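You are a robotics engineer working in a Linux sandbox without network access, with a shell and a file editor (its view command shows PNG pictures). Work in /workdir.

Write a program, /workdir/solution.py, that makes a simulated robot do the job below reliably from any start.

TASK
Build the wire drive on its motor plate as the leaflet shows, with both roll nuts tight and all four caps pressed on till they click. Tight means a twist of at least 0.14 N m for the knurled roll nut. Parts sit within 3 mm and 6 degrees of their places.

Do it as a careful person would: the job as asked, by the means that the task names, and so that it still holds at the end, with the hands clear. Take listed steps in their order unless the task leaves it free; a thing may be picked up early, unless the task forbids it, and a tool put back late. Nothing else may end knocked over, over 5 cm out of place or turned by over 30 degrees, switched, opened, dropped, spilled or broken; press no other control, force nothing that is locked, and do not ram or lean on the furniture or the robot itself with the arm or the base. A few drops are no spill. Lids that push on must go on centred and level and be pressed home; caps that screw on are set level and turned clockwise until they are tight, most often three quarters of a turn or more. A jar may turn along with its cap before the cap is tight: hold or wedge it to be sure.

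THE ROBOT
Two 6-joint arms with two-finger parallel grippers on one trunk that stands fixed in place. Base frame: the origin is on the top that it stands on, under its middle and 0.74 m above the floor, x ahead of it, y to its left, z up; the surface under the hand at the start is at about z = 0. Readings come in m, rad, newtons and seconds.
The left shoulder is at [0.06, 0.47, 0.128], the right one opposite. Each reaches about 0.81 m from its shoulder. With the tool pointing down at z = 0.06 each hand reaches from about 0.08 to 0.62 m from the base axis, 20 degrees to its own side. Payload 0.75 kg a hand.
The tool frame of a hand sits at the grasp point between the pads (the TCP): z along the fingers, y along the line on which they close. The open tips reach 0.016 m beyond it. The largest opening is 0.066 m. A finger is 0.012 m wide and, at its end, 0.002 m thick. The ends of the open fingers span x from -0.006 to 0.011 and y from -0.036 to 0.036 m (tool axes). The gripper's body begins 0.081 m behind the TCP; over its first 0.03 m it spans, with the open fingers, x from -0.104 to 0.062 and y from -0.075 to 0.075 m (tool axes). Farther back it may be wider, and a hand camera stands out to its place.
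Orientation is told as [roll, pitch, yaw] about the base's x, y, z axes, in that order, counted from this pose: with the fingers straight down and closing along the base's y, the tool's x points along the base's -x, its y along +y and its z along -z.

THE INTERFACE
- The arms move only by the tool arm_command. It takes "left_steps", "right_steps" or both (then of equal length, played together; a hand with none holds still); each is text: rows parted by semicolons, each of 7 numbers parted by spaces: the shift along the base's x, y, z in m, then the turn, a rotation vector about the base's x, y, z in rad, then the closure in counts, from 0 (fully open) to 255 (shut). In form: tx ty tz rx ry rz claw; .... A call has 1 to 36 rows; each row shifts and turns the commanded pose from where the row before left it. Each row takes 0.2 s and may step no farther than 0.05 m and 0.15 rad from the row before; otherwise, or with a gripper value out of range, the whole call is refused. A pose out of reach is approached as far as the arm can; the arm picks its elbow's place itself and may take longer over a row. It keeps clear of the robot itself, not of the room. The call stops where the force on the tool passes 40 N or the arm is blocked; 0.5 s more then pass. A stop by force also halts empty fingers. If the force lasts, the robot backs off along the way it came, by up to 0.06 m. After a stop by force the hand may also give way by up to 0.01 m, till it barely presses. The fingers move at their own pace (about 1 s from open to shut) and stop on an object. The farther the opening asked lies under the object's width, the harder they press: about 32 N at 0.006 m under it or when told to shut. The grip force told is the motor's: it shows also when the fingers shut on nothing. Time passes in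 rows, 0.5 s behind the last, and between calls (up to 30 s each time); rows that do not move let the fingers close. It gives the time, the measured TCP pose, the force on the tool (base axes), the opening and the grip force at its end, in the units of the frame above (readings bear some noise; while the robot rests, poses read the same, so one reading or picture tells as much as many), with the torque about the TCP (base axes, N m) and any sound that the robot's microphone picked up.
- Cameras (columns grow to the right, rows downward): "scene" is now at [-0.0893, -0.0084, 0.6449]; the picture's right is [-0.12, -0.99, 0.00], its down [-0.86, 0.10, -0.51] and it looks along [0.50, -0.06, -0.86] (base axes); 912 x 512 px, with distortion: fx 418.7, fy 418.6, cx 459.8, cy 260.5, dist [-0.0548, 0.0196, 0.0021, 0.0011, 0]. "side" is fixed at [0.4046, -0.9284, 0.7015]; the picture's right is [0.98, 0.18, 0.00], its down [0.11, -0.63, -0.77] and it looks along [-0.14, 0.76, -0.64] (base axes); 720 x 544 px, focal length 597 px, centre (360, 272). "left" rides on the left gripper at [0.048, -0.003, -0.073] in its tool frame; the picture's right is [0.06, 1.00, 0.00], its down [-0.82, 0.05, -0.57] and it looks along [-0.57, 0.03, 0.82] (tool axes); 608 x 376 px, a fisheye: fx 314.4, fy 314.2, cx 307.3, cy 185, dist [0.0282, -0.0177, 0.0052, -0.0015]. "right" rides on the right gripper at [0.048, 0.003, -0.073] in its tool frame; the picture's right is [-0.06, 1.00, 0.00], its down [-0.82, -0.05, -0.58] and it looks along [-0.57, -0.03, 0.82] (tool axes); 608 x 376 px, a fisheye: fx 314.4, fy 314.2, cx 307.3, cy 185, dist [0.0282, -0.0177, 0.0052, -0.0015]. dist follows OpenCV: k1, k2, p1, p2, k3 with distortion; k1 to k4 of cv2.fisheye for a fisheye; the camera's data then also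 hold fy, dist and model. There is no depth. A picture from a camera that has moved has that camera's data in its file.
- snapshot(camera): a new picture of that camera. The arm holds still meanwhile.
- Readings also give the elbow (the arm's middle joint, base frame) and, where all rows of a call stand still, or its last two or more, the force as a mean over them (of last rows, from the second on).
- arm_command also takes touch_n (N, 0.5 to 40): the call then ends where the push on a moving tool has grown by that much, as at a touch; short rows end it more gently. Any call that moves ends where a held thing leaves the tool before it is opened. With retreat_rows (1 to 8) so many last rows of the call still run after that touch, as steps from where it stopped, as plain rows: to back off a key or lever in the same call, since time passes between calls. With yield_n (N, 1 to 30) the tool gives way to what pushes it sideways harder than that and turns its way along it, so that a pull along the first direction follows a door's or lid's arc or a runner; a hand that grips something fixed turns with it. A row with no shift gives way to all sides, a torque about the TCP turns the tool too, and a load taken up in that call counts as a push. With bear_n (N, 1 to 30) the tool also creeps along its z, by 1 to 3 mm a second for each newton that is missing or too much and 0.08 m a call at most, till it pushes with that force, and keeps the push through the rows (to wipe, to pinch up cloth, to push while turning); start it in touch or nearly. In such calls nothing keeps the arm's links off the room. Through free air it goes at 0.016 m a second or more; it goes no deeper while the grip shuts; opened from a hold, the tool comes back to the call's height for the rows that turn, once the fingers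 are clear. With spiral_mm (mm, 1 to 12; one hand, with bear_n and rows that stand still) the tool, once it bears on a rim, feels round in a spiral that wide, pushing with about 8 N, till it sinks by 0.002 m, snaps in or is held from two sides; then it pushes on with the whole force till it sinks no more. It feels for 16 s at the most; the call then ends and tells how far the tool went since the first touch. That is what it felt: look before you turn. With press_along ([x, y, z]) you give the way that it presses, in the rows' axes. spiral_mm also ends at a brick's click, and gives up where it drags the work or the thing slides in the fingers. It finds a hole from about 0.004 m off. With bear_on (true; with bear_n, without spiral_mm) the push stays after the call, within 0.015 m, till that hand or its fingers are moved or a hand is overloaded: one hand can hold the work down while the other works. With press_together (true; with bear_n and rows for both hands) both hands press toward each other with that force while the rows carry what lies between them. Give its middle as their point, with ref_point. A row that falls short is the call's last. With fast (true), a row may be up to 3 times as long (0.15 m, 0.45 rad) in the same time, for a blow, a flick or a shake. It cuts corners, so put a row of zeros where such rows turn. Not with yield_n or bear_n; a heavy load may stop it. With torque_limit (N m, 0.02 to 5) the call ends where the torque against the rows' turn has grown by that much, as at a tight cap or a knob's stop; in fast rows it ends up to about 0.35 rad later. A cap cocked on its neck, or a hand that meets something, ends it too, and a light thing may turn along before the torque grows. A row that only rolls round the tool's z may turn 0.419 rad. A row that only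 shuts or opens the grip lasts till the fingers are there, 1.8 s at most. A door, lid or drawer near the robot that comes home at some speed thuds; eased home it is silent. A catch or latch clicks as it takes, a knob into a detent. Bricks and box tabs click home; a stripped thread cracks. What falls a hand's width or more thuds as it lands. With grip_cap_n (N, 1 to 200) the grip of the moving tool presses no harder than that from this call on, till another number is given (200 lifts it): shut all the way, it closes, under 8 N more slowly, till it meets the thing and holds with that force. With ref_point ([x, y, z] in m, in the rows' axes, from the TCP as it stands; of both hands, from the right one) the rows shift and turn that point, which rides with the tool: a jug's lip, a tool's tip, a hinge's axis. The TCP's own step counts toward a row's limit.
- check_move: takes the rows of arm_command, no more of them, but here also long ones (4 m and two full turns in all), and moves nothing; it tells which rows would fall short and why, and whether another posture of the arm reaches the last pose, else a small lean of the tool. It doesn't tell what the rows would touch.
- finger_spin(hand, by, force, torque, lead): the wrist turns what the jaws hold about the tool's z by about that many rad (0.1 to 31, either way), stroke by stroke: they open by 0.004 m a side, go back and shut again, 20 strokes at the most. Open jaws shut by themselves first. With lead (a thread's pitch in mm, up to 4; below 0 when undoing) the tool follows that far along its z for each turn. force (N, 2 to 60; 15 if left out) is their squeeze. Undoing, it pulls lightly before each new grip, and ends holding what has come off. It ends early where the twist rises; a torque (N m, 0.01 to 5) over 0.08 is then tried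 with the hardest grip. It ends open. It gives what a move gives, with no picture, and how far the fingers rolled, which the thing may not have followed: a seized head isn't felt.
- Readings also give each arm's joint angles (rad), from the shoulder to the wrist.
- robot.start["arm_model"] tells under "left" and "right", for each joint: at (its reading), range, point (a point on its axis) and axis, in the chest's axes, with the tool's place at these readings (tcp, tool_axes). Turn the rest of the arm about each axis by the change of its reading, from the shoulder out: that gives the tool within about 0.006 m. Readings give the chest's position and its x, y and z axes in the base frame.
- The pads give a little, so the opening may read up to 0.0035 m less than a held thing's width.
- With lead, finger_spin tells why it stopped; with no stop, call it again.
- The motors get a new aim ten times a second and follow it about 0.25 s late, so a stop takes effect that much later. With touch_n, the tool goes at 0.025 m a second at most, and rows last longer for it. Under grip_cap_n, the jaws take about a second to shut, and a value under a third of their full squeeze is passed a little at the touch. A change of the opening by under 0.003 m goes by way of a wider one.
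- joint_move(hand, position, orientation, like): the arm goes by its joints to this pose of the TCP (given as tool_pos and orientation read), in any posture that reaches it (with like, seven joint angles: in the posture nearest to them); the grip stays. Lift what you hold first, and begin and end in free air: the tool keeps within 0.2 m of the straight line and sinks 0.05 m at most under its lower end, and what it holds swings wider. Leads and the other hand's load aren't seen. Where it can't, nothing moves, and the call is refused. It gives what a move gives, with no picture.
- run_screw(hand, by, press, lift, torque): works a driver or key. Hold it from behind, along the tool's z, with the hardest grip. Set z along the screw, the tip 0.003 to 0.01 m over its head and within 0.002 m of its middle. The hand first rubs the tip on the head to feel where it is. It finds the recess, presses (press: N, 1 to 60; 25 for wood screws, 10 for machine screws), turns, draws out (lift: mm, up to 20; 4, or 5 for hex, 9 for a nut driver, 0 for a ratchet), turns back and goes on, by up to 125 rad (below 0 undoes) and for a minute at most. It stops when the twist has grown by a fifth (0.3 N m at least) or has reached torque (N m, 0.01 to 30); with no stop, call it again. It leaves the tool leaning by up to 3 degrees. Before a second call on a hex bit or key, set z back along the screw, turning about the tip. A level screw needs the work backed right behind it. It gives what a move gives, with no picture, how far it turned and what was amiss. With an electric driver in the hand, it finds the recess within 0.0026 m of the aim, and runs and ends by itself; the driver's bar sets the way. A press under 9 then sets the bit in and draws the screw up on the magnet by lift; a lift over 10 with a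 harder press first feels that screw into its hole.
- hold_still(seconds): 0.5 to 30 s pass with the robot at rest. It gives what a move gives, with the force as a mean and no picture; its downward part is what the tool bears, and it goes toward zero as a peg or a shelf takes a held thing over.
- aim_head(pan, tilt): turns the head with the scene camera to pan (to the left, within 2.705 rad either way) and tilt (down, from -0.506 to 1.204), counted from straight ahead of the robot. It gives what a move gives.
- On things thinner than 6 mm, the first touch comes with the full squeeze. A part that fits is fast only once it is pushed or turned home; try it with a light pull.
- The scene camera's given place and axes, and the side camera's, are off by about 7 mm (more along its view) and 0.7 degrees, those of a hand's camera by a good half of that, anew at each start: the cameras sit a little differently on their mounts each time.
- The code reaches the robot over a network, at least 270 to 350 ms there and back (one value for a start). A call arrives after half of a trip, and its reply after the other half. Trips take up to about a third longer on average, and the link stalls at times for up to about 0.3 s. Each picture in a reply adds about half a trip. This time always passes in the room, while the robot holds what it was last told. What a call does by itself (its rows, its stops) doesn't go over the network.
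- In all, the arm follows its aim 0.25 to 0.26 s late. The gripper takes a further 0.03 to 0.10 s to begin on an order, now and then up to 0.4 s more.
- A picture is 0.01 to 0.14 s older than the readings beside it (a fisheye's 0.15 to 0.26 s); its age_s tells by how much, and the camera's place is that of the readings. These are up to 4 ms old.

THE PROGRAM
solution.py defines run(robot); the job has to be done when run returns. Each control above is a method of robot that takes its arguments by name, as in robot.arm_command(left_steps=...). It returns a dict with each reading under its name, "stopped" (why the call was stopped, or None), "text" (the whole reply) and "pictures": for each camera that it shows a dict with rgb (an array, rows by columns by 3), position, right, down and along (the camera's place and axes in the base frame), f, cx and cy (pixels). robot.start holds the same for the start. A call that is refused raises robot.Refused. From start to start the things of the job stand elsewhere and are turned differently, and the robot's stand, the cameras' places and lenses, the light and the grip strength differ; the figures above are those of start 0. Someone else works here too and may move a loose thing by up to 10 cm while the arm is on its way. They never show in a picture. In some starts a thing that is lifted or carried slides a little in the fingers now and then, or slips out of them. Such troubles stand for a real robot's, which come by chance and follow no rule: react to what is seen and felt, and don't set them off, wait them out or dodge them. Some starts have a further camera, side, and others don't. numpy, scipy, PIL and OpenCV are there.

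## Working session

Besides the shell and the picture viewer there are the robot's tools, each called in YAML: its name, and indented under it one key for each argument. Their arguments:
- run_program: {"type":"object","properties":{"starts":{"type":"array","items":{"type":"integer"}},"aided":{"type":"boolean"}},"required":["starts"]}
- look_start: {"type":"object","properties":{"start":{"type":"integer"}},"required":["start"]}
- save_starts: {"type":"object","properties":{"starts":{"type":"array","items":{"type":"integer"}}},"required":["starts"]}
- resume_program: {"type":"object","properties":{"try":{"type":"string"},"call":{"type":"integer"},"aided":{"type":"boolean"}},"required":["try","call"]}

Start 0 reads:
t: 0.0
left_tool_pos: [0.3676, 0.3184, 0.2557]
left_orientation: [0.007, 0.011, -0.005]
left_wrist_force: [-0.4, 0.2, -0.8]
left_moment: [-0.01, -0.04, -0.02]
left_gripper_width: 0.066
left_gripper_force: 0.2
left_joint angles: [0.457, -0.044, 0.0, 1.531, -0.002, 1.669, 0.452]
left_elbow: [0.1023, 0.4439, 0.4309]
right_tool_pos: [0.2859, -0.0408, 0.2753]
right_orientation: [-0.016, 0.009, 0.003]
right_wrist_force: [-0.7, -1.1, -0.8]
right_moment: [0.05, -0.04, -0.04]
right_gripper_width: 0.0661
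right_gripper_force: 0.0
right_joint angles: [1.086, 0.611, 0.0, 0.49, 0.0, 2.058, 1.082]
right_elbow: [0.1655, -0.2764, 0.3405]
chest position: [-0.0001, -0.0, 0.1282]
chest axes: [[1.0, -0.0004, 0.0], [0.0004, 1.0, 0.0], [0.0, 0.0, 1.0]]
head pan, tilt: [-0.119, 1.04]
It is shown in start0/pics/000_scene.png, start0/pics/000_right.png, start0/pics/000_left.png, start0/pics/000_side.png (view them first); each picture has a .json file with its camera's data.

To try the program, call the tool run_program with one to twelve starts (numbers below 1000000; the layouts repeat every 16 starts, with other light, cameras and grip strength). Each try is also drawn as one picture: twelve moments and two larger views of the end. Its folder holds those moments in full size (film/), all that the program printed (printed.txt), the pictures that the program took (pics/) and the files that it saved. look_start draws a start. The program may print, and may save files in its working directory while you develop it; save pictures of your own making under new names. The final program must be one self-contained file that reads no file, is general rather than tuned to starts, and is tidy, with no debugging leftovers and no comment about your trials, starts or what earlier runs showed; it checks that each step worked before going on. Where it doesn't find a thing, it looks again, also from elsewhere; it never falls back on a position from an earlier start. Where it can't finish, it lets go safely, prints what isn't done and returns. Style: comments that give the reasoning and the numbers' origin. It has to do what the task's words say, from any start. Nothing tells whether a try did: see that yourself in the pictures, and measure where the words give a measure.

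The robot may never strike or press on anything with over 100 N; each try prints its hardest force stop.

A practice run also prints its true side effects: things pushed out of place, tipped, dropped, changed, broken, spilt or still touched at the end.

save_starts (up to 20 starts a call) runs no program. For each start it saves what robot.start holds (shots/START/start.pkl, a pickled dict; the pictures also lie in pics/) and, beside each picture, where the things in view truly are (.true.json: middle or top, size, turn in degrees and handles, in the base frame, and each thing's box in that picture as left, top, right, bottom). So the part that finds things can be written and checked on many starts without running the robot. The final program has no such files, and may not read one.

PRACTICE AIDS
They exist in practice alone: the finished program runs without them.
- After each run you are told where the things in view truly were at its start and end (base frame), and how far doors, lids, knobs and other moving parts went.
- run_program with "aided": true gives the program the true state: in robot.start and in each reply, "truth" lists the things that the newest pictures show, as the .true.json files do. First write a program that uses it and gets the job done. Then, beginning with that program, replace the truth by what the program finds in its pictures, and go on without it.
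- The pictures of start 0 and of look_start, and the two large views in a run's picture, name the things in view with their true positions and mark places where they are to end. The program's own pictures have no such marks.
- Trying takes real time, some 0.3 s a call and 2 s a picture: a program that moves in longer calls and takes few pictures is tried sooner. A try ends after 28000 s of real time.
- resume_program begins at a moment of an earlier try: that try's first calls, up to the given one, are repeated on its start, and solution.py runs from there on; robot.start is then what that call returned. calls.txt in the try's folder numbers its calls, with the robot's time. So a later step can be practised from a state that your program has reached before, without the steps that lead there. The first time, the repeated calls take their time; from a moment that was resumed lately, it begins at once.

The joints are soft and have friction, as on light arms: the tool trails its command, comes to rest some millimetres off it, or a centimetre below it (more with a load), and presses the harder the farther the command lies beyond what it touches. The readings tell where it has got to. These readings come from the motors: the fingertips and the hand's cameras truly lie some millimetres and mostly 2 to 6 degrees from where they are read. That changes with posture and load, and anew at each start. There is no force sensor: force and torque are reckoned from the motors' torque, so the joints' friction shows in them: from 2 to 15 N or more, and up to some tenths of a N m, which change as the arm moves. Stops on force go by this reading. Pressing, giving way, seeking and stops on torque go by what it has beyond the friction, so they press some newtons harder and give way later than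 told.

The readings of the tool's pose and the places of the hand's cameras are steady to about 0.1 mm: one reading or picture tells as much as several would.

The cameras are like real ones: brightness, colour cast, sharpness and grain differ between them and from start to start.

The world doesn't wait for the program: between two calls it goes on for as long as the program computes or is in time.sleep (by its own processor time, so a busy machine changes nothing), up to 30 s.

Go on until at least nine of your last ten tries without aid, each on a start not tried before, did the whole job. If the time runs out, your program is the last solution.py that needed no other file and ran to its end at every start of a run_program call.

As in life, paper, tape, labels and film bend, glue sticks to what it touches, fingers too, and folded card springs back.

```bash
cd /workdir && ls -laR . | head -50 && cat start0/pics/*.json && nproc && free -g && python3 -c "import cv2, numpy, scipy; print(cv2.__version__, numpy.__version__, scipy.__version__)"
```

```text
.:
total 16
drwxr-xr-x  4 agent agent 4096 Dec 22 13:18 .
drwxr-xr-x 22 root  root  4096 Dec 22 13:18 ..
drwxr-xr-x  2 agent agent 4096 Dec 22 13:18 pics
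drwxr-xr-x  3 agent agent 4096 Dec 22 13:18 start0

./pics:
total 8
drwxr-xr-x 2 agent agent 4096 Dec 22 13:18 .
drwxr-xr-x 4 agent agent 4096 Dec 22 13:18 ..

./start0:
total 12
drwxr-xr-x 3 agent agent 4096 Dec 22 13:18 .
drwxr-xr-x 4 agent agent 4096 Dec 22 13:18 ..
drwxr-xr-x 2 agent agent 4096 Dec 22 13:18 pics

./start0/pics:
total 1744
drwxr-xr-x 2 agent agent   4096 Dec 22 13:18 .
drwxr-xr-x 3 agent agent   4096 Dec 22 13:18 ..
-rw-r--r-- 1 agent agent    275 Jan  1  1970 000_left.json
-rw-r--r-- 1 agent agent 274452 Jan  1  1970 000_left.png
-rw-r--r-- 1 agent agent    278 Jan  1  1970 000_right.json
-rw-r--r-- 1 agent agent 313801 Jan  1  1970 000_right.png
-rw-r--r-- 1 agent agent    278 Jan  1  1970 000_scene.json
-rw-r--r-- 1 agent agent 600621 Jan  1  1970 000_scene.png
-rw-r--r-- 1 agent agent    197 Jan  1  1970 000_side.json
-rw-r--r-- 1 agent agent 564056 Jan  1  1970 000_side.png
{"position": [0.3206, 0.3155, 0.3297], "right": [-0.0539, 0.9986, 0.0083], "down": [0.8232, 0.0397, 0.5665], "along": [0.5653, 0.0374, -0.8241], "f": 314.4, "cx": 307.3, "cy": 185.0, "fy": 314.2, "dist": [0.0282, -0.0177, 0.0052, -0.0015], "model": "fisheye", "age_s": 0.203}{"position": [0.2377, -0.0373, 0.3493], "right": [0.0573, 0.9982, -0.0149], "down": [0.8211, -0.0386, 0.5694], "along": [0.5678, -0.0448, -0.8219], "f": 314.4, "cx": 307.3, "cy": 185.0, "fy": 314.2, "dist": [0.0282, -0.0177, 0.0052, -0.0015], "model": "fisheye", "age_s": 0.204}{"position": [-0.0893, -0.0084, 0.6449], "right": [-0.1181, -0.993, 0.0], "down": [-0.8568, 0.1019, -0.5055], "along": [0.5019, -0.0597, -0.8629], "f": 418.7, "cx": 459.8, "cy": 260.5, "fy": 418.6, "dist": [-0.0548, 0.0196, 0.0021, 0.0011, 0], "model": "radial", "age_s": 0.109}{"position": [0.4046, -0.9284, 0.7015], "right": [0.9843,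 0.1762, 0.0], "down": [0.1121, -0.6259, -0.7718], "along": [-0.136, 0.7598, -0.6358], "f": 597.3, "cx": 360.0, "cy": 272.0, "age_s": 0.096}2
               total        used        free      shared  buff/cache   available
Mem:               3           0           3           0           0           3
Swap:              0           0           0
4.12.0 2.3.5 1.16.1
```

View /workdir/start0/pics/000_scene.png

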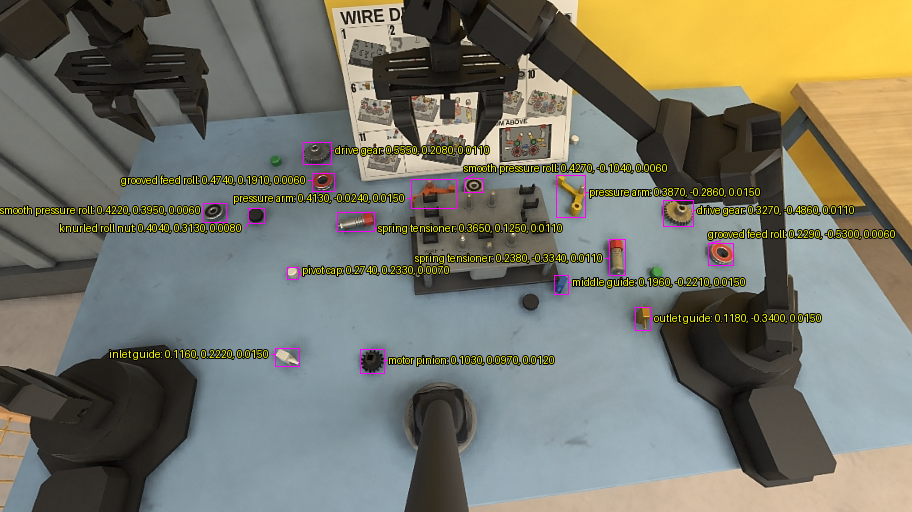

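View /workdir/start0/pics/000_right.png

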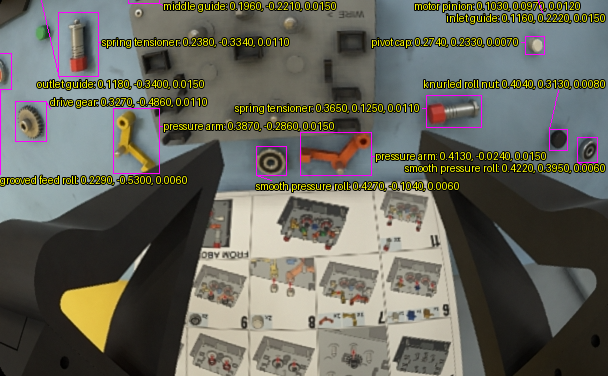

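View /workdir/start0/pics/000_left.png

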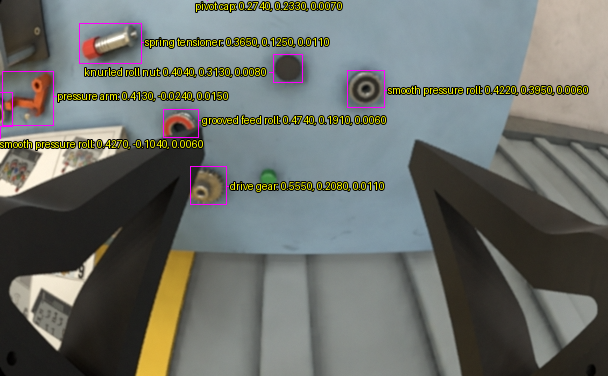

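View /workdir/start0/pics/000_side.png

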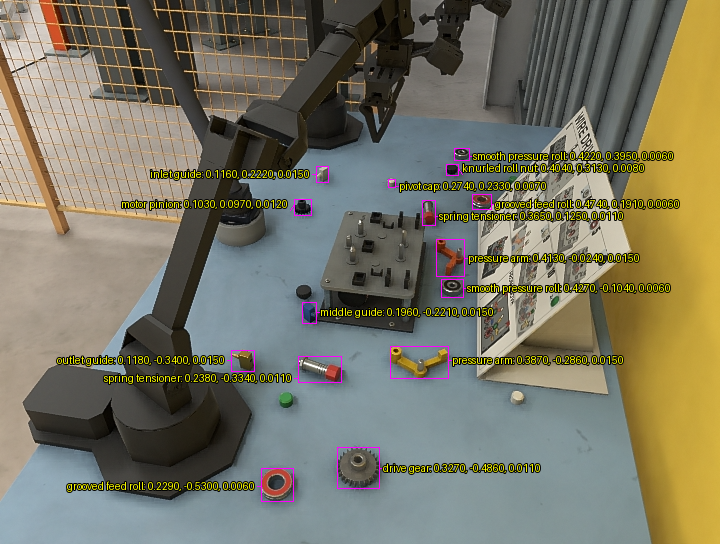

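save_starts:
  starts: [0,1,2,3,4,5,6,7,8,9,10,11,12,13,14,15]

```text
shots/0: start.pkl, pics/000_scene.true.json, pics/000_right.true.json, pics/000_left.true.json, pics/000_side.true.json
shots/1: start.pkl, pics/000_scene.true.json, pics/000_right.true.json, pics/000_left.true.json, pics/000_side.true.json
shots/2: start.pkl, pics/000_scene.true.json, pics/000_right.true.json, pics/000_left.true.json, pics/000_side.true.json
shots/3: start.pkl, pics/000_scene.true.json, pics/000_right.true.json, pics/000_left.true.json, pics/000_side.true.json
shots/4: start.pkl, pics/000_scene.true.json, pics/000_right.true.json, pics/000_left.true.json, pics/000_side.true.json
shots/5: start.pkl, pics/000_scene.true.json, pics/000_right.true.json, pics/000_left.true.json, pics/000_side.true.json
shots/6: start.pkl, pics/000_scene.true.json, pics/000_right.true.json, pics/000_left.true.json, pics/000_side.true.json
shots/7: start.pkl, pics/000_scene.true.json, pics/000_right.true.json, pics/000_left.true.json, pics/000_side.true.json
shots/8: start.pkl, pics/000_scene.true.json, pics/000_right.true.json, pics/000_left.true.json, pics/000_side.true.json
shots/9: start.pkl, pics/000_scene.true.json, pics/000_right.true.json, pics/000_left.true.json, pics/000_side.true.json
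shots/10: start.pkl, pics/000_scene.true.json, pics/000_right.true.json, pics/000_left.true.json, pics/000_side.true.json
shots/11: start.pkl, pics/000_scene.true.json, pics/000_right.true.json, pics/000_left.true.json, pics/000_side.true.json
shots/12: start.pkl, pics/000_scene.true.json, pics/000_right.true.json, pics/000_left.true.json, pics/000_side.true.json
shots/13: start.pkl, pics/000_scene.true.json, pics/000_right.true.json, pics/000_left.true.json, pics/000_side.true.json
shots/14: start.pkl, pics/000_scene.true.json, pics/000_right.true.json, pics/000_left.true.json, pics/000_side.true.json
shots/15: start.pkl, pics/000_scene.true.json, pics/000_right.true.json, pics/000_left.true.json, pics/000_side.true.json
```

```bash
cd /workdir && ls -R shots/0 && cat shots/0/pics/000_scene.true.json; echo; cat shots/0/pics/000_side.true.json; python3 -c "
import pickle
d=pickle.load(open('shots/0/start.pkl','rb'))
for k,v in d.items():
    if k=='pictures':
        for c,p in v.items(): print(c,{a:(b if a!='rgb' else b.shape) for a,b in p.items()})
    else: print(k,repr(v))
"
```

```text
shots/0:
pics
start.pkl

shots/0/pics:
000_left.json
000_left.png
000_left.true.json
000_right.json
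000_right.png
000_right.true.json
000_scene.json
000_scene.png
000_scene.true.json
000_side.json
000_side.png
000_side.true.json
{"time_s": 0.0, "things": [{"name": "motor pinion", "centre": [0.103, 0.097, 0.012], "size": [0.036, 0.036, 0.024], "yaw": -104.0, "tilt": 0, "foot_top_z": [0.0, 0.024], "box": [360, 349, 384, 373]}, {"name": "inlet guide", "centre": [0.116, 0.222, 0.015], "size": [0.034, 0.012, 0.03], "yaw": -121.0, "tilt": 0, "foot_top_z": [0.0, 0.03], "box": [275, 348, 299, 366]}, {"name": "middle guide", "centre": [0.196, -0.221, 0.015], "size": [0.032, 0.012, 0.03], "yaw": -36.0, "tilt": 0, "foot_top_z": [0.0, 0.03], "box": [554, 275, 568, 294]}, {"name": "outlet guide", "centre": [0.118, -0.34, 0.015], "size": [0.034, 0.012, 0.03], "yaw": 168.0, "tilt": 0, "foot_top_z": [0.0, 0.03], "box": [635, 307, 650, 330]}, {"name": "drive gear", "centre": [0.555, 0.208, 0.011], "size": [0.056, 0.055, 0.022], "yaw": 159.0, "tilt": 0, "foot_top_z": [0.0, 0.022], "box": [303, 142, 331, 164]}, {"name": "grooved feed roll", "centre": [0.474, 0.191, 0.006], "size": [0.04, 0.039, 0.012], "yaw": 82.0, "tilt": 0, "foot_top_z": [0.0, 0.012], "box": [312, 173, 334, 191]}, {"name": "pressure arm", "centre": [0.413, -0.024, 0.015], "size": [0.079, 0.059, 0.029], "yaw": 78.0, "tilt": 0, "foot_top_z": [0.0, 0.029], "box": [411, 179, 456, 208]}, {"name": "smooth pressure roll", "centre": [0.422, 0.395, 0.006], "size": [0.037, 0.036, 0.012], "yaw": -24.0, "tilt": 0, "foot_top_z": [0.0, 0.012], "box": [203, 203, 226, 222]}, {"name": "spring tensioner", "centre": [0.365, 0.125, 0.011], "size": [0.022, 0.066, 0.022], "yaw": -171.0, "tilt": 0, "foot_top_z": [0.0, 0.022], "box": [337, 212, 374, 231]}, {"name": "drive gear", "centre": [0.327, -0.486, 0.011], "size": [0.056, 0.055, 0.022],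 "yaw": 146.0, "tilt": 0, "foot_top_z": [0.0, 0.022], "box": [663, 200, 693, 226]}, {"name": "grooved feed roll", "centre": [0.229, -0.53, 0.006], "size": [0.04, 0.039, 0.012], "yaw": 15.0, "tilt": 0, "foot_top_z": [0.0, 0.012], "box": [708, 243, 733, 265]}, {"name": "pressure arm", "centre": [0.387, -0.286, 0.015], "size": [0.079, 0.059, 0.029], "yaw": 37.0, "tilt": 0, "foot_top_z": [0.0, 0.029], "box": [556, 175, 585, 217]}, {"name": "smooth pressure roll", "centre": [0.427, -0.104, 0.006], "size": [0.037, 0.036, 0.012], "yaw": -177.0, "tilt": 0, "foot_top_z": [0.0, 0.012], "box": [464, 178, 483, 192]}, {"name": "spring tensioner", "centre": [0.238, -0.334, 0.011], "size": [0.022, 0.066, 0.022], "yaw": -103.0, "tilt": 0, "foot_top_z": [0.0, 0.022], "box": [609, 239, 625, 275]}, {"name": "knurled roll nut", "centre": [0.404, 0.313, 0.008], "size": [0.027, 0.027, 0.015], "yaw": 161.0, "tilt": 0, "foot_top_z": [0.0, 0.015], "box": [248, 208, 264, 223]}, {"name": "pivot cap", "centre": [0.274, 0.233, 0.007], "size": [0.017, 0.017, 0.013], "yaw": 142.0, "tilt": 0, "foot_top_z": [0.0, 0.013], "box": [287, 267, 298, 279]}]}
{"time_s": 0.0, "things": [{"name": "motor pinion", "centre": [0.103, 0.097, 0.012], "size": [0.036, 0.036, 0.024], "yaw": -104.0, "tilt": 0, "foot_top_z": [0.0, 0.024], "box": [294, 199, 311, 215]}, {"name": "inlet guide", "centre": [0.116, 0.222, 0.015], "size": [0.034, 0.012, 0.03], "yaw": -121.0, "tilt": 0, "foot_top_z": [0.0, 0.03], "box": [316, 166, 328, 182]}, {"name": "middle guide", "centre": [0.196, -0.221, 0.015], "size": [0.032, 0.012, 0.03], "yaw": -36.0, "tilt": 0, "foot_top_z": [0.0, 0.03], "box": [302, 302, 316, 323]}, {"name": "outlet guide", "centre": [0.118, -0.34, 0.015], "size": [0.034, 0.012, 0.03], "yaw": 168.0, "tilt": 0, "foot_top_z":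 [0.0, 0.03], "box": [231, 350, 254, 371]}, {"name": "drive gear", "centre": [0.555, 0.208, 0.011], "size": [0.056, 0.055, 0.022], "yaw": 159.0, "tilt": 0, "foot_top_z": [0.0, 0.022]}, {"name": "grooved feed roll", "centre": [0.474, 0.191, 0.006], "size": [0.04, 0.039, 0.012], "yaw": 82.0, "tilt": 0, "foot_top_z": [0.0, 0.012], "box": [472, 194, 491, 209]}, {"name": "pressure arm", "centre": [0.413, -0.024, 0.015], "size": [0.079, 0.059, 0.029], "yaw": 78.0, "tilt": 0, "foot_top_z": [0.0, 0.029], "box": [436, 239, 464, 276]}, {"name": "smooth pressure roll", "centre": [0.422, 0.395, 0.006], "size": [0.037, 0.036, 0.012], "yaw": -24.0, "tilt": 0, "foot_top_z": [0.0, 0.012], "box": [454, 148, 469, 160]}, {"name": "spring tensioner", "centre": [0.365, 0.125, 0.011], "size": [0.022, 0.066, 0.022], "yaw": -171.0, "tilt": 0, "foot_top_z": [0.0, 0.022], "box": [422, 200, 435, 225]}, {"name": "drive gear", "centre": [0.327, -0.486, 0.011], "size": [0.056, 0.055, 0.022], "yaw": 146.0, "tilt": 0, "foot_top_z": [0.0, 0.022], "box": [337, 447, 379, 488]}, {"name": "grooved feed roll", "centre": [0.229, -0.53, 0.006], "size": [0.04, 0.039, 0.012], "yaw": 15.0, "tilt": 0, "foot_top_z": [0.0, 0.012], "box": [261, 468, 293, 501]}, {"name": "pressure arm", "centre": [0.387, -0.286, 0.015], "size": [0.079, 0.059, 0.029], "yaw": 37.0, "tilt": 0, "foot_top_z": [0.0, 0.029], "box": [390, 346, 448, 378]}, {"name": "smooth pressure roll", "centre": [0.427, -0.104, 0.006], "size": [0.037, 0.036, 0.012], "yaw": -177.0, "tilt": 0, "foot_top_z": [0.0, 0.012], "box": [441, 279, 463, 297]}, {"name": "spring tensioner", "centre": [0.238, -0.334, 0.011], "size": [0.022, 0.066, 0.022], "yaw": -103.0, "tilt": 0, "foot_top_z": [0.0, 0.022], "box": [298, 356, 341, 382]}, {"name": "knurled roll nut", "centre":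 [0.404, 0.313, 0.008], "size": [0.027, 0.027, 0.015], "yaw": 161.0, "tilt": 0, "foot_top_z": [0.0, 0.015], "box": [446, 164, 458, 175]}, {"name": "pivot cap", "centre": [0.274, 0.233, 0.007], "size": [0.017, 0.017, 0.013], "yaw": 142.0, "tilt": 0, "foot_top_z": [0.0, 0.013], "box": [388, 179, 395, 187]}]}stopped None
text 't: 0.0\nleft_tool_pos: [0.3676, 0.3184, 0.2557]\nleft_orientation: [0.007, 0.011, -0.005]\nleft_wrist_force: [-0.4, 0.2, -0.8]\nleft_moment: [-0.01, -0.04, -0.02]\nleft_gripper_width: 0.066\nleft_gripper_force: 0.2\nleft_joint angles: [0.457, -0.044, 0.0, 1.531, -0.002, 1.669, 0.452]\nleft_elbow: [0.1023, 0.4439, 0.4309]\nright_tool_pos: [0.2859, -0.0408, 0.2753]\nright_orientation: [-0.016, 0.009, 0.003]\nright_wrist_force: [-0.7, -1.1, -0.8]\nright_moment: [0.05, -0.04, -0.04]\nright_gripper_width: 0.0661\nright_gripper_force: 0.0\nright_joint angles: [1.086, 0.611, 0.0, 0.49, 0.0, 2.058, 1.082]\nright_elbow: [0.1655, -0.2764, 0.3405]\nchest position: [-0.0001, -0.0, 0.1282]\nchest axes: [[1.0, -0.0004, 0.0], [0.0004, 1.0, 0.0], [0.0, 0.0, 1.0]]\nhead pan, tilt: [-0.119, 1.04]'
t 0.0
left_tool_pos [0.3676, 0.3184, 0.2557]
left_orientation [0.007, 0.011, -0.005]
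left_wrist_force [-0.4, 0.2, -0.8]
left_moment [-0.01, -0.04, -0.02]
left_gripper_width 0.066
left_gripper_force 0.2
left_joint angles [0.457, -0.044, 0.0, 1.531, -0.002, 1.669, 0.452]
left_elbow [0.1023, 0.4439, 0.4309]
right_tool_pos [0.2859, -0.0408, 0.2753]
right_orientation [-0.016, 0.009, 0.003]
right_wrist_force [-0.7, -1.1, -0.8]
right_moment [0.05, -0.04, -0.04]
right_gripper_width 0.0661
right_gripper_force 0.0
right_joint angles [1.086, 0.611, 0.0, 0.49, 0.0, 2.058, 1.082]
right_elbow [0.1655, -0.2764, 0.3405]
chest position [-0.0001, -0.0, 0.1282]
chest axes [[1.0, -0.0004, 0.0], [0.0004, 1.0, 0.0], [0.0, 0.0, 1.0]]
head pan, tilt [-0.119, 1.04]
scene {'position': array([-0.0893, -0.0084,  0.6449]), 'right': array([-0.1181, -0.993 ,  0.    ]), 'down': array([-0.8568,  0.1019, -0.5055]), 'along': array([ 0.5019, -0.0597, -0.8629]), 'f': 418.7, 'cx': 459.8, 'cy': 260.5, 'fy': 418.6, 'dist': array([-0.0548,  0.0196,  0.0021,  0.0011,  0.    ]), 'model': 'radial', 'age_s': 0.109, 'rgb': (512, 912, 3)}
right {'position': array([ 0.2377, -0.0373,  0.3493]), 'right': array([ 0.0573,  0.9982, -0.0149]), 'down': array([ 0.8211, -0.0386,  0.5694]), 'along': array([ 0.5678, -0.0448, -0.8219]), 'f': 314.4, 'cx': 307.3, 'cy': 185.0, 'fy': 314.2, 'dist': array([ 0.0282, -0.0177,  0.0052, -0.0015]), 'model': 'fisheye', 'age_s': 0.204, 'rgb': (376, 608, 3)}
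left {'position': array([0.3206, 0.3155, 0.3297]), 'right': array([-0.0539,  0.9986,  0.0083]), 'down': array([0.8232, 0.0397, 0.5665]), 'along': array([ 0.5653,  0.0374, -0.8241]), 'f': 314.4, 'cx': 307.3, 'cy': 185.0, 'fy': 314.2, 'dist': array([ 0.0282, -0.0177,  0.0052, -0.0015]), 'model': 'fisheye', 'age_s': 0.203, 'rgb': (376, 608, 3)}
side {'position': array([ 0.4046, -0.9284,  0.7015]), 'right': array([0.9843, 0.1762, 0.    ]), 'down': array([ 0.1121, -0.6259, -0.7718]), 'along': array([-0.136 ,  0.7598, -0.6358]), 'f': 597.3, 'cx': 360.0, 'cy': 272.0, 'age_s': 0.096, 'rgb': (544, 720, 3)}
arm_model {'left': {'at': [0.4578, -0.04363, 0.0, 1.53048, -0.00105, 1.66853, 0.45256], 'range': [[-3.05433, 3.05433], [-1.81514, 1.22173], [0.0, 0.0], [0.03491, 3.10669], [-3.05433, 3.05433], [-1.8326, 2.19911], [-3.05433, 3.05433]], 'point': [[0.06, 0.47, -0.048], [0.06, 0.47, 0.0], [0.06, 0.47, 0.0], [0.1016, 0.4495, 0.3023], [0.2804, 0.3614, 0.3191], [0.3698, 0.3174, 0.3275], [0.3685, 0.3181, 0.2228]], 'axis': [[0.0, 0.0, -1.0], [0.442, 0.897, 0.0], [0.0, 0.0, 0.0], [0.442, 0.897, 0.0], [-0.8939, 0.4404, -0.0838], [0.4419, 0.8971, 0.001], [0.012, -0.007, 0.9999]], 'slides': [False, False, False, False, False, False, False], 'tcp': [0.3675, 0.3188, 0.1278], 'tool_axes': [[-0.9999, 0.0042, 0.0112], [0.0043, 1.0, 0.007], [-0.0112, 0.007, -0.9999]]}, 'right': {'at': [1.08629, 0.61121, 0.0, 0.49079, 0.0007, 2.05705, 1.08176], 'range': [[-3.05433, 3.05433], [-1.81514, 1.22173], [0.0, 0.0], [0.03491, 3.10669], [-3.05433, 3.05433], [-1.8326, 2.19911], [-3.05433, 3.05433]], 'point': [[0.06, -0.47, -0.048], [0.06, -0.47, 0.0], [0.06, -0.47, 0.0], [0.1629, -0.2745, 0.2115], [0.246, -0.1166, 0.3019], [0.2875, -0.0376, 0.3471], [0.2866, -0.0392, 0.2423]], 'axis': [[0.0, 0.0, 1.0], [-0.8849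, 0.4657, 0.0], [0.0, 0.0, 0.0], [-0.8849, 0.4657, 0.0], [0.4155, 0.7895, 0.4518], [-0.8851, 0.4654, 0.0007], [-0.0088, -0.0152, -0.9998]], 'slides': [False, False, False, False, False, False, False], 'tcp': [0.2859, -0.0407, 0.1474], 'tool_axes': [[-1.0, -0.004, 0.008], [-0.0042, 0.9999, -0.0152], [-0.008, -0.0152, -0.9999]]}}
```

View /workdir/shots/0/pics/000_scene.png

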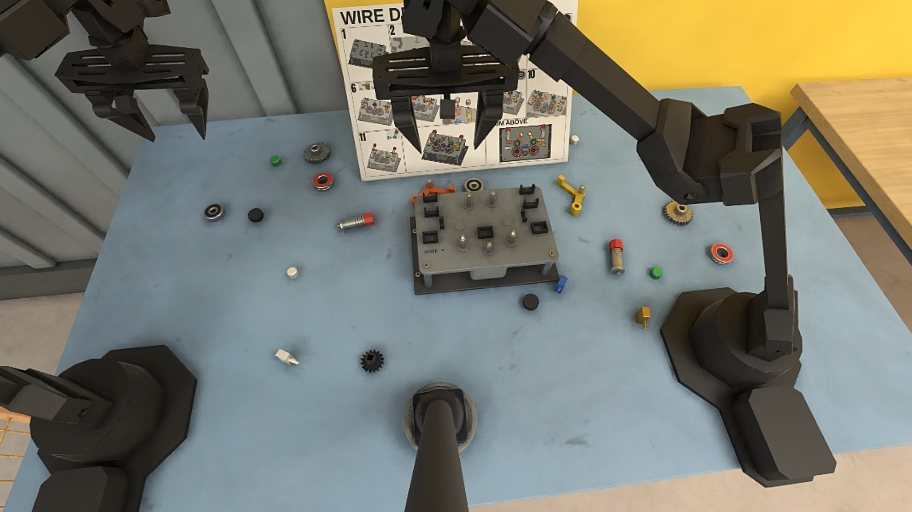

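```bash
cd /workdir && mkdir -p tmp && python3 -c "
import cv2, numpy as np
for g in range(2):
    ims=[cv2.imread(f'shots/{i}/pics/000_scene.png') for i in range(g*8,g*8+8)]
    print([i.shape for i in ims])
    rows=[np.hstack(ims[k:k+2]) for k in range(0,8,2)]
    cv2.imwrite(f'tmp/m{g}.jpg',np.vstack(rows))
import json,glob
for i in range(16):
    names={}
    for f in glob.glob(f'shots/{i}/pics/*.true.json'):
        for t in json.load(open(f))['things']:
            names[(t['name'],tuple(t['centre']))]=t
    print(i,len(names),sorted(set(n for n,_ in names)) if i<2 else '', set(t['tilt'] for t in names.values()))
"
```

```text
[(512, 912, 3), (512, 912, 3), (512, 912, 3), (512, 912, 3), (512, 912, 3), (512, 912, 3), (512, 912, 3), (512, 912, 3)]
[(512, 912, 3), (512, 912, 3), (512, 912, 3), (512, 912, 3), (512, 912, 3), (512, 912, 3), (512, 912, 3), (512, 912, 3)]
0 16 ['drive gear', 'grooved feed roll', 'inlet guide', 'knurled roll nut', 'middle guide', 'motor pinion', 'outlet guide', 'pivot cap', 'pressure arm', 'smooth pressure roll', 'spring tensioner'] {0}
1 16 ['drive gear', 'grooved feed roll', 'inlet guide', 'knurled roll nut', 'middle guide', 'motor pinion', 'outlet guide', 'pivot cap', 'pressure arm', 'smooth pressure roll', 'spring tensioner'] {0}
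2 16  {0}
3 16  {0}
4 16  {0}
5 16  {0}
6 16  {0}
7 16  {0}
8 16  {0}
9 16  {0}
10 16  {0}
11 16  {0}
12 16  {0}
13 16  {0}
14 16  {0}
15 16  {0}
```

View /workdir/tmp/m0.jpg

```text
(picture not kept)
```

View /workdir/tmp/m1.jpg

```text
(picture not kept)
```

```bash
cd /workdir && mkdir -p dev && cat > dev/base0.py <<'EOF'
import numpy as np, time, os, pickle
from scipy.spatial.transform import Rotation as Rot
R0 = np.diag([-1.0, 1.0, -1.0])
def rpy2R(o): return Rot.from_euler('xyz', o).as_matrix() @ R0
class Arm:
    def __init__(s, robot, name):
        s.r = robot; s.n = name
        s.p = np.array(robot.start[name+'_tool_pos']); s.R = rpy2R(robot.start[name+'_orientation']); s.claw = 0
        s.last = robot.start
    def pos(s): return np.array(s.last[s.n+'_tool_pos'])
    def go(s, p=None, rpy=None, claw=None, step=0.03, astep=0.13, hold=0, **kw):
        p = s.p if p is None else np.array(p, float)
        R = s.R if rpy is None else rpy2R(rpy)
        if claw is not None: s.claw = claw
        d = p - s.p; w = Rot.from_matrix(R @ s.R.T).as_rotvec()
        n = max(1, int(np.ceil(max(np.linalg.norm(d)/step, np.linalg.norm(w)/astep))))
        rows = [list(d/n)+list(w/n)+[s.claw]]*n + [[0]*6+[s.claw]]*hold
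        for i in range(0, len(rows), 36):
            txt = '; '.join(' '.join('%.6f' % v for v in r) for r in rows[i:i+36])
            s.last = s.r.arm_command(**{s.n+'_steps': txt}, **kw)
        s.p = p; s.R = R
        L = s.last
        print('go', s.n, np.round(p,4), 'err mm', np.round((s.pos()-p)*1000,1), 'ang', np.round(np.degrees(Rot.from_matrix(rpy2R(L[s.n+'_orientation'])@R.T).as_rotvec()),1), 'F', L[s.n+'_wrist_force'], 'w', L[s.n+'_gripper_width'], 't', L['t'], L['stopped'], list(L['pictures']))
        return s.last
EOF
cat dev/base0.py > solution.py; cat >> solution.py <<'EOF'
def run(robot):
    print(os.getcwd())
    print([k for k in robot.start])
    print(robot.start.get('truth'))
    a = Arm(robot, 'right')
    t=time.time()
    r = a.go([0.35,-0.25,0.28],[0,0,0])
    print(r['text']); print(time.time()-t)
    for z,x in ((0.27,0.50),(0.19,0.45),(0.14,0.41)):
        for y in (-0.19,-0.08,0.03):
            a.go([x,y,z],[0,-0.1,0])
            t=time.time()
            r=robot.snapshot(camera='right'); print(time.time()-t)
    print(r['text'])
    print(r.get('truth'))
EOF
python3 -c "
import json
for i in (10,):
    print(json.load(open(f'/workdir/shots/{i}/pics/000_scene.json')))
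"
```

```text
{'position': [-0.0871, -0.0095, 0.6474], 'right': [-0.1301, -0.9915, 0.0], 'down': [-0.8383, 0.11, -0.534], 'along': [0.5295, -0.0695, -0.8455], 'f': 325.5, 'cx': 459.8, 'cy': 260.5, 'fy': 325.5, 'dist': [-0.0548, 0.0196, 0.0021, 0.0011, 0], 'model': 'radial', 'age_s': 0.029}
```

run_program:
  starts: [0]
  aided: true

```text
start 0: the program ran to its end; ended at 23 s after 19 calls; force stops 0; side effects: none; picture: runs/002_start0/film.png
truly, at the start (base frame, m): motor pinion middle [0.103, 0.097, 0.012], turned -104.0 degrees; inlet guide middle [0.116, 0.222, 0.015], turned -121.0 degrees; middle guide middle [0.196, -0.221, 0.015], turned -36.0 degrees; outlet guide middle [0.118, -0.34, 0.015], turned 168.0 degrees; drive gear middle [0.555, 0.208, 0.011], turned 159.0 degrees; grooved feed roll middle [0.474, 0.191, 0.006], turned 82.0 degrees; pressure arm middle [0.413, -0.024, 0.015], turned 78.0 degrees; smooth pressure roll middle [0.422, 0.395, 0.006], turned -24.0 degrees; spring tensioner middle [0.365, 0.125, 0.011], turned -171.0 degrees; drive gear middle [0.327, -0.486, 0.011], turned 146.0 degrees; grooved feed roll middle [0.229, -0.53, 0.006], turned 15.0 degrees; pressure arm middle [0.387, -0.286, 0.015], turned 37.0 degrees; smooth pressure roll middle [0.427, -0.104, 0.006], turned -177.0 degrees; spring tensioner middle [0.238, -0.334, 0.011], turned -103.0 degrees; knurled roll nut middle [0.404, 0.313, 0.008], turned 161.0 degrees; pivot cap middle [0.274, 0.233, 0.007], turned 142.0 degrees
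truly, at the end (base frame, m): motor pinion middle [0.103, 0.097, 0.012], turned -104.0 degrees; inlet guide middle [0.116, 0.222, 0.015], turned -121.0 degrees; middle guide middle [0.196, -0.221, 0.015], turned -36.0 degrees; outlet guide middle [0.118, -0.34, 0.015], turned 168.0 degrees; drive gear middle [0.555, 0.208, 0.011], turned 159.0 degrees; grooved feed roll middle [0.474, 0.191, 0.006], turned 82.0 degrees; pressure arm middle [0.413, -0.024, 0.015], turned 78.0 degrees; smooth pressure roll middle [0.422, 0.395, 0.006], turned -24.0 degrees; spring tensioner middle [0.365, 0.125, 0.011], turned -171.0 degrees; drive gear middle [0.327, -0.486, 0.011], turned 146.0 degrees; grooved feed roll middle [0.229, -0.53, 0.006], turned 15.0 degrees; pressure arm middle [0.387, -0.286, 0.015], turned 37.0 degrees; smooth pressure roll middle [0.427, -0.104, 0.006], turned -177.0 degrees; spring tensioner middle [0.238, -0.334, 0.011], turned -103.0 degrees; knurled roll nut middle [0.404, 0.313, 0.008], turned 161.0 degrees; pivot cap middle [0.274, 0.233, 0.007], turned 142.0 degrees
661 t 20.5 None []
1.0240695476531982
go right [0.41 0.03 0.14] err mm [ -11.1 -221.4    0. ] ang [0.5 0.5 0.3] F [-8.9, -8.6, -4.2] w 0.0661 t 22.6 None []
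1.0700607299804688
taken
[{'name': 'motor pinion', 'centre': [0.103, 0.097, 0.012], 'size': [0.036, 0.036, 0.024], 'yaw': -104.0, 'tilt': 0, 'foot_top_z': [0.0, 0.024]}, {'name': 'inlet guide', 'centre': [0.116, 0.222, 0.015], 'size': [0.034, 0.012, 0.03], 'yaw': -121.0, 'tilt': 0, 'foot_top_z': [0.0, 0.03]}, {'name': 'middle guide', 'centre': [0.196, -0.221, 0.015], 'size': [0.032, 0.012, 0.03], 'yaw': -36.0, 'tilt': 0, 'foot_top_z': [0.0, 0.03]}, {'name': 'outlet guide', 'centre': [0.118, -0.34, 0.015], 'size': [0.034, 0.012, 0.03], 'yaw': 168.0, 'tilt': 0, 'foot_top_z': [0.0, 0.03]}, {'name': 'drive gear', 'centre': [0.555, 0.208, 0.011], 'size': [0.056, 0.055, 0.022], 'yaw': 159.0, 'tilt': 0, 'foot_top_z': [0.0, 0.022]}, {'name': 'grooved feed roll', 'centre': [0.474, 0.191, 0.006], 'size': [0.04, 0.039, 0.012], 'yaw': 82.0, 'tilt': 0, 'foot_top_z': [0.0, 0.012]}, {'name': 'pressure arm', 'centre': [0.413, -0.024, 0.015], 'size': [0.079, 0.059, 0.029], 'yaw': 78.0, 'tilt': 0, 'foot_top_z': [0.0, 0.029]}, {'name': 'smooth pressure roll', 'centre': [0.422, 0.395, 0.006], 'size': [0.037, 0.036, 0.012], 'yaw': -24.0, 'tilt': 0, 'foot_top_z': [0.0, 0.012]}, {'name': 'spring tensioner', 'centre': [0.365, 0.125, 0.011], 'size': [0.022, 0.066, 0.022], 'yaw': -171.0, 'tilt': 0, 'foot_top_z': [0.0, 0.022]}, {'name': 'drive gear', 'centre': [0.327, -0.486, 0.011], 'size': [0.056, 0.055, 0.022], 'yaw': 146.0, 'tilt': 0, 'foot_top_z': [0.0, 0.022]}, {'name': 'grooved feed roll', 'centre': [0.229, -0.53, 0.006], 'size': [0.04, 0.039, 0.012], 'yaw': 15.0, 'tilt': 0, 'foot_top_z': [0.0, 0.012]}, {'name': 'pressure arm', 'centre': [0.387, -0.286, 0.015], 'size': [0.079, 0.059, 0.029], 'yaw': 37.0, 'tilt': 0, 'foot_top_z': [0.0, 0.029]}, {'name': 'smooth pressure roll', 'centre': [0.427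, -0.104, 0.006], 'size': [0.037, 0.036, 0.012], 'yaw': -177.0, 'tilt': 0, 'foot_top_z': [0.0, 0.012]}, {'name': 'spring tensioner', 'centre': [0.238, -0.334, 0.011], 'size': [0.022, 0.066, 0.022], 'yaw': -103.0, 'tilt': 0, 'foot_top_z': [0.0, 0.022]}, {'name': 'knurled roll nut', 'centre': [0.404, 0.313, 0.008], 'size': [0.027, 0.027, 0.015], 'yaw': 161.0, 'tilt': 0, 'foot_top_z': [0.0, 0.015]}, {'name': 'pivot cap', 'centre': [0.274, 0.233, 0.007], 'size': [0.017, 0.017, 0.013], 'yaw': 142.0, 'tilt': 0, 'foot_top_z': [0.0, 0.013]}]
```

```bash
cd /workdir && ls runs runs/002_start0 runs/002_start0/pics | head -60; cut -c1-260 runs/002_start0/printed.txt; cut -c1-200 runs/002_start0/calls.txt | head -5
```

```text
runs:
002_start0

runs/002_start0:
calls.txt
film
film.png
pics
printed.txt
solution.py

runs/002_start0/pics:
000_left.json
000_left.png
000_right.json
000_right.png
000_scene.json
000_scene.png
000_side.json
000_side.png
003_right.json
003_right.png
006_right.json
006_right.png
008_right.json
008_right.png
010_right.json
010_right.png
013_right.json
013_right.png
015_right.json
015_right.png
018_right.json
018_right.png
020_right.json
020_right.png
022_right.json
022_right.png
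/workdir/runs/002_start0
['stopped', 'text', 't', 'left_tool_pos', 'left_orientation', 'left_wrist_force', 'left_moment', 'left_gripper_width', 'left_gripper_force', 'left_joint angles', 'left_elbow', 'right_tool_pos', 'right_orientation', 'right_wrist_force', 'right_moment', 'right_g
[{'name': 'motor pinion', 'centre': [0.103, 0.097, 0.012], 'size': [0.036, 0.036, 0.024], 'yaw': -104.0, 'tilt': 0, 'foot_top_z': [0.0, 0.024]}, {'name': 'inlet guide', 'centre': [0.116, 0.222, 0.015], 'size': [0.034, 0.012, 0.03], 'yaw': -121.0, 'tilt': 0, 'f
go right [ 0.35 -0.25  0.28] err mm [0.1 0.8 0.5] ang [-0.2  0.7 -0.1] F [11.6, 8.1, 8.1] w 0.0661 t 2.4 None []
t: 2.4
left_tool_pos: [0.3675, 0.3184, 0.2555]
left_orientation: [0.005, 0.01, -0.003]
left_wrist_force: [2.6, -2.1, 3.0]
left_moment: [0.19, 0.21, 0.03]
left_gripper_width: 0.066
left_gripper_force: 0.1
left_joint angles: [0.457, -0.044, 0.0, 1.531, 0.0, 1.667, 0.452]
left_elbow: [0.1032, 0.4514, 0.429]
right_tool_pos: [0.3501, -0.2492, 0.2805]
right_orientation: [-0.004, 0.012, -0.002]
right_wrist_force: [11.6, 8.1, 8.1]
right_moment: [-0.21, 0.15, -0.03]
right_gripper_width: 0.0661
right_gripper_force: 0.0
right_joint angles: [0.648, 0.042, 0.0, 1.346, 0.005, 1.766, 0.649]
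right_elbow: [0.1166, -0.4302, 0.4238]
right joints allow a turn about the tool's z of: [2.269, -3.665]
chest position: [-0.0001, -0.0, 0.1282]
chest axes: [[1.0, 0.0, 0.0], [0.0, 1.0, 0.0], [0.0, 0.0, 1.0]]
head pan, tilt: [-0.119, 1.04]
1.1916735172271729
go right [ 0.5  -0.19  0.27] err mm [-4.9 -1.6 -0.3] ang [0.6 0.6 0.2] F [-6.5, -4.6, -3.4] w 0.0661 t 4.5 None []
1.4363889694213867
go right [ 0.5  -0.08  0.27] err mm [  -4.4 -111.5   -0.3] ang [0.6 0.5 0.2] F [-4.3, -2.8, 0.2] w 0.0661 t 6.1 None []
1.685051679611206
go right [0.5  0.03 0.27] err mm [  -4.8 -219.8   -1. ] ang [0.6 0.5 0.2] F [-4.0, -3.5, -0.6] w 0.0661 t 7.7 None []
1.056591510772705
go right [ 0.45 -0.19  0.19] err mm [  -6.5 -219.6   -3.6] ang [0.6 1.2 0.1] F [13.0, 1.8, 2.9] w 0.0661 t 10.8 None []
0.9995136260986328
go right [ 0.45 -0.08  0.19] err mm [ -10.5 -221.3   -0.9] ang [0.8 0.6 0.2] F [-10.7, -5.2, -4.5] w 0.0661 t 13.0 None []
1.046431064605713
go right [0.45 0.03 0.19] err mm [ -10.6 -222.8   -1.1] ang [0.5 0.6 0.3] F [-11.3, -8.6, -6.1] w 0.0661 t 15.3 None []
1.058643102645874
go right [ 0.41 -0.19  0.14] err mm [  -8.2 -219.7   -1.9] ang [0.6 1.  0.2] F [10.9, 1.8, 1.7] w 0.0661 t 18.2 None []
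1.38380765914917
go right [ 0.41 -0.08  0.14] err mm [-1.320e+01 -2.216e+02  2.000e-01] ang [0.8 0.5 0.2] F [-9.6, -5.8, -3.1] w 0.0661 t 20.5 None []
1.0240695476531982
go right [0.41 0.03 0.14] err mm [ -11.1 -221.4    0. ] ang [0.5 0.5 0.3] F [-8.9, -8.6, -4.2] w 0.0661 t 22.6 None []
1.0700607299804688
taken
[{'name': 'motor pinion', 'centre': [0.103, 0.097, 0.012], 'size': [0.036, 0.036, 0.024], 'yaw': -104.0, 'tilt': 0, 'foot_top_z': [0.0, 0.024]}, {'name': 'inlet guide', 'centre': [0.116, 0.222, 0.015], 'size': [0.034, 0.012, 0.03], 'yaw': -121.0, 'tilt': 0, 'f
1 2.4 s arm_command
2 4.5 s arm_command
3 4.8 s snapshot
4 6.1 s arm_command
5 6.4 s snapshot
```

View /workdir/runs/002_start0/film.png

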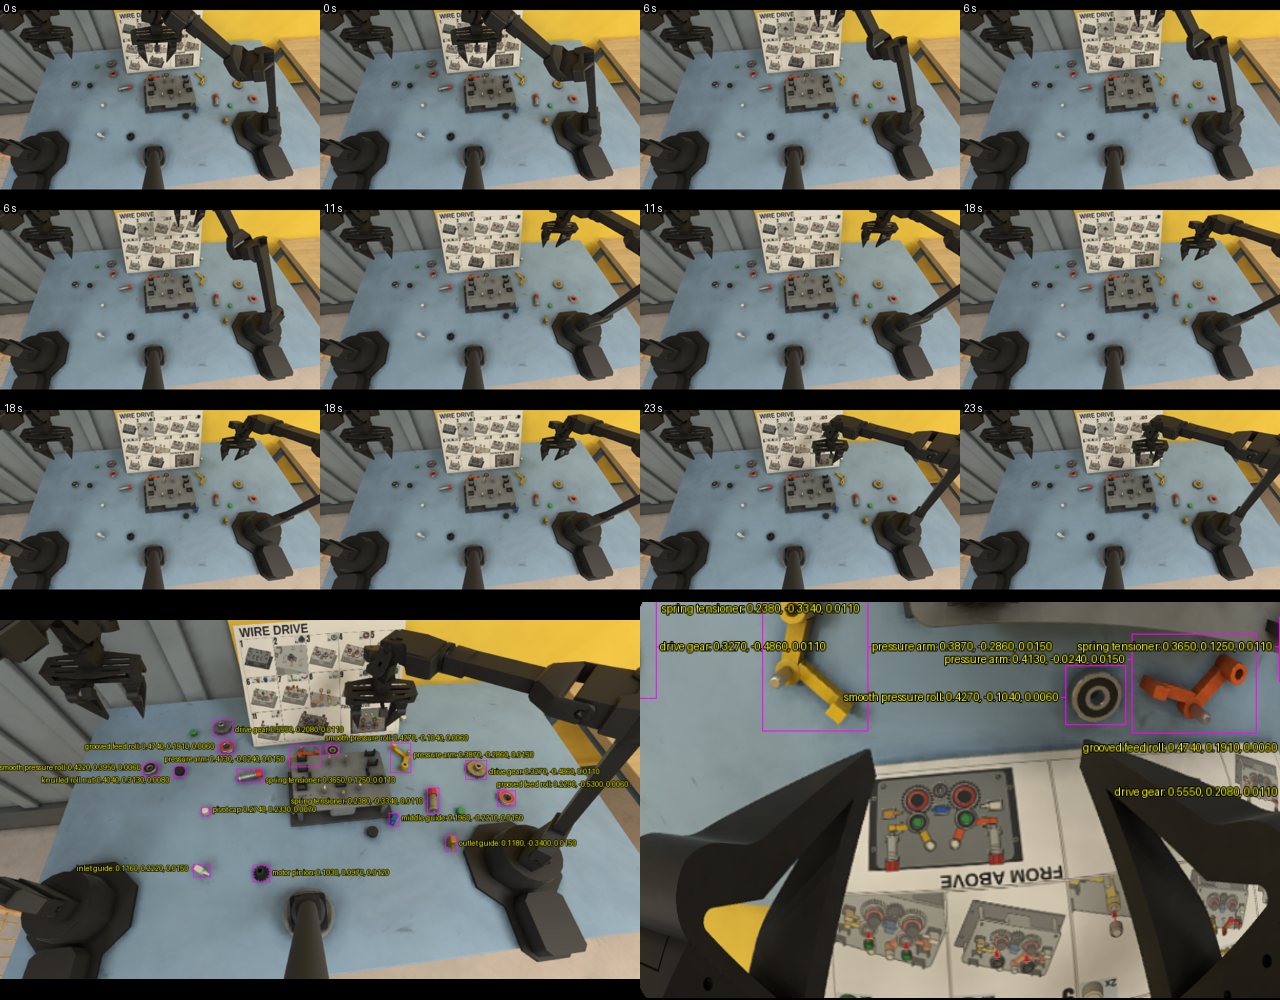

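```bash
cd /workdir && cat > dev/camlib.py <<'EOF'
import numpy as np, cv2, json
class Cam:
    def __init__(s, d):
        s.p = np.array(d['position'], float)
        R = np.array([d['right'], d['down'], d['along']], float).T
        u, _, vt = np.linalg.svd(R); s.R = u @ vt
        s.f = np.array([d['f'], d.get('fy', d['f'])]); s.c = np.array([d['cx'], d['cy']])
        s.k = np.array(d.get('dist', [0]*5), float); s.fish = d.get('model') == 'fisheye'
        s.K = np.array([[s.f[0],0,s.c[0]],[0,s.f[1],s.c[1]],[0,0,1]])
        s.rgb = d.get('rgb')
    def projc(s, Q):
        Q = np.asarray(Q, float)
        if s.fish:
            r = np.hypot(Q[...,0], Q[...,1]) + 1e-12; t = np.arctan2(r, Q[...,2]); t2 = t*t; k = s.k
            m = (t*(1+t2*(k[0]+t2*(k[1]+t2*(k[2]+t2*k[3]))))/r)[...,None]*Q[...,:2]
        else:
            x = Q[...,0]/Q[...,2]; y = Q[...,1]/Q[...,2]; r2 = x*x+y*y; k = s.k
            g = 1+r2*(k[0]+r2*(k[1]+r2*k[4]))
            m = np.stack([x*g+2*k[2]*x*y+k[3]*(r2+2*x*x), y*g+k[2]*(r2+2*y*y)+2*k[3]*x*y], -1)
        return m*s.f+s.c
    def proj(s, P): return s.projc((np.asarray(P, float)-s.p) @ s.R)
    def rayc(s, uv):
        uv = np.asarray(uv, float); sh = uv.shape[:-1]
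        if s.fish:
            m = (uv-s.c)/s.f; d = np.linalg.norm(m, axis=-1)+1e-12; t = d.copy(); k = s.k
            for _ in range(8):
                t2 = t*t; t = d/(1+t2*(k[0]+t2*(k[1]+t2*(k[2]+t2*k[3]))))
            return np.concatenate([m*(np.sin(t)/d)[...,None], np.cos(t)[...,None]], -1)
        m = cv2.undistortPoints(uv.reshape(-1,1,2), s.K, s.k).reshape(sh+(2,))
        q = np.concatenate([m, np.ones(sh+(1,))], -1)
        return q/np.linalg.norm(q, axis=-1, keepdims=True)
    def ray(s, uv): return s.rayc(uv) @ s.R.T
    def onz(s, uv, z):
        d = s.ray(uv); return s.p + d*((z-s.p[2])/d[...,2])[...,None]
def load(path):
    d = json.load(open(path.replace('.png','.json'))); d['rgb'] = cv2.imread(path)[...,::-1].copy()
    return Cam(d)
def tri(cams, uvs):
    A = np.zeros((3,3)); b = np.zeros(3)
    for c, uv in zip(cams, uvs):
        d = c.ray(uv); M = np.eye(3)-np.outer(d,d); A += M; b += M@c.p
    return np.linalg.solve(A,b)
EOF
cd dev && python3 -c "
from camlib import *
np.set_printoptions(precision=3,suppress=True)
a=load('../shots/0/pics/000_scene.png'); b=load('../shots/0/pics/000_side.png')
print(a.onz([(361,181),(568,162)],0.003))
print(tri([a,b],[(332,9),(584,107)]))
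print(tri([a,b],[(568,162),(478,377)]))
print('plate corner',tri([a,b],[(557,261),(322,285)]),tri([a,b],[(418,275),(348,211)]))
print(a.onz([(557,261),(418,275),(414,196),(541,186)],0.058))
"

```

```text
[[ 0.492  0.123  0.003]
 [ 0.493 -0.304  0.003]]
[0.619 0.115 0.269]
[ 0.481 -0.304  0.006]
plate corner [ 0.22  -0.206  0.066] [0.22  0.016 0.067]
[[ 0.233 -0.206  0.058]
 [ 0.233  0.02   0.058]
 [ 0.395  0.017  0.058]
 [ 0.391 -0.214  0.058]]
```

```bash
cd /workdir && cat dev/base0.py > solution.py; cat >> solution.py <<'EOF'
def run(robot):
    for name, ys, home in (('right', (-0.255,-0.172,-0.09), [0.3,-0.4,0.28]), ('left', (0.075,-0.007), [0.3,0.35,0.28])):
        a = Arm(robot, name)
        a.go([0.33, ys[0], 0.27],[0,0,0])
        for v,pitch in ((0.225,-0.6),(0.135,-0.5),(0.048,-0.15)):
            for y in ys:
                P = np.array([0.49+v*0.43, y, v*0.903])
                yaw = 0 if abs(y+0.007)>0.01 else -0.3
                R = rpy2R([0,pitch,yaw]); n = R@np.array([-0.57,0,0.82])
                C = P - n*0.15
                p = C - R@np.array([0.048,0,-0.073])
                a.go(p,[0,pitch,yaw])
                if np.linalg.norm(a.pos()-p)>0.015: a.p=a.pos()
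                robot.snapshot(camera=name)
        a.go([0.36,ys[-1],0.25],[0,0,0]); a.p=a.pos()
        a.go(home,[0,0,0])
    a = Arm(robot,'right'); a.p=np.array([0.3,-0.4,0.28]); a.R=rpy2R([0,0,0])
    # plate views
    for p,o in (([0.30,-0.10,0.17],[0,0.3,0]),([0.25,-0.10,0.15],[0,0,0]),([0.30,-0.10,0.15],[0,0,0]),([0.36,-0.10,0.15],[0,0,0]),([0.33,-0.04,0.14],[0,0,0]),([0.33,-0.17,0.14],[0,0,0]),
                ([0.30,-0.17,0.14],[0,0,1.57]),([0.30,-0.10,0.14],[0,0,1.57]),([0.30,-0.03,0.14],[0,0,1.57]),([0.30,-0.10,0.14],[0,0,-1.57]),([0.30,-0.17,0.14],[0,0,-1.57]),([0.26,-0.10,0.125],[0,0,0])):
        a.go(p,o)
        if np.linalg.norm(a.pos()-p)>0.015: a.p=a.pos()
        robot.snapshot(camera='right')
EOF
```

```text
(no output)
```

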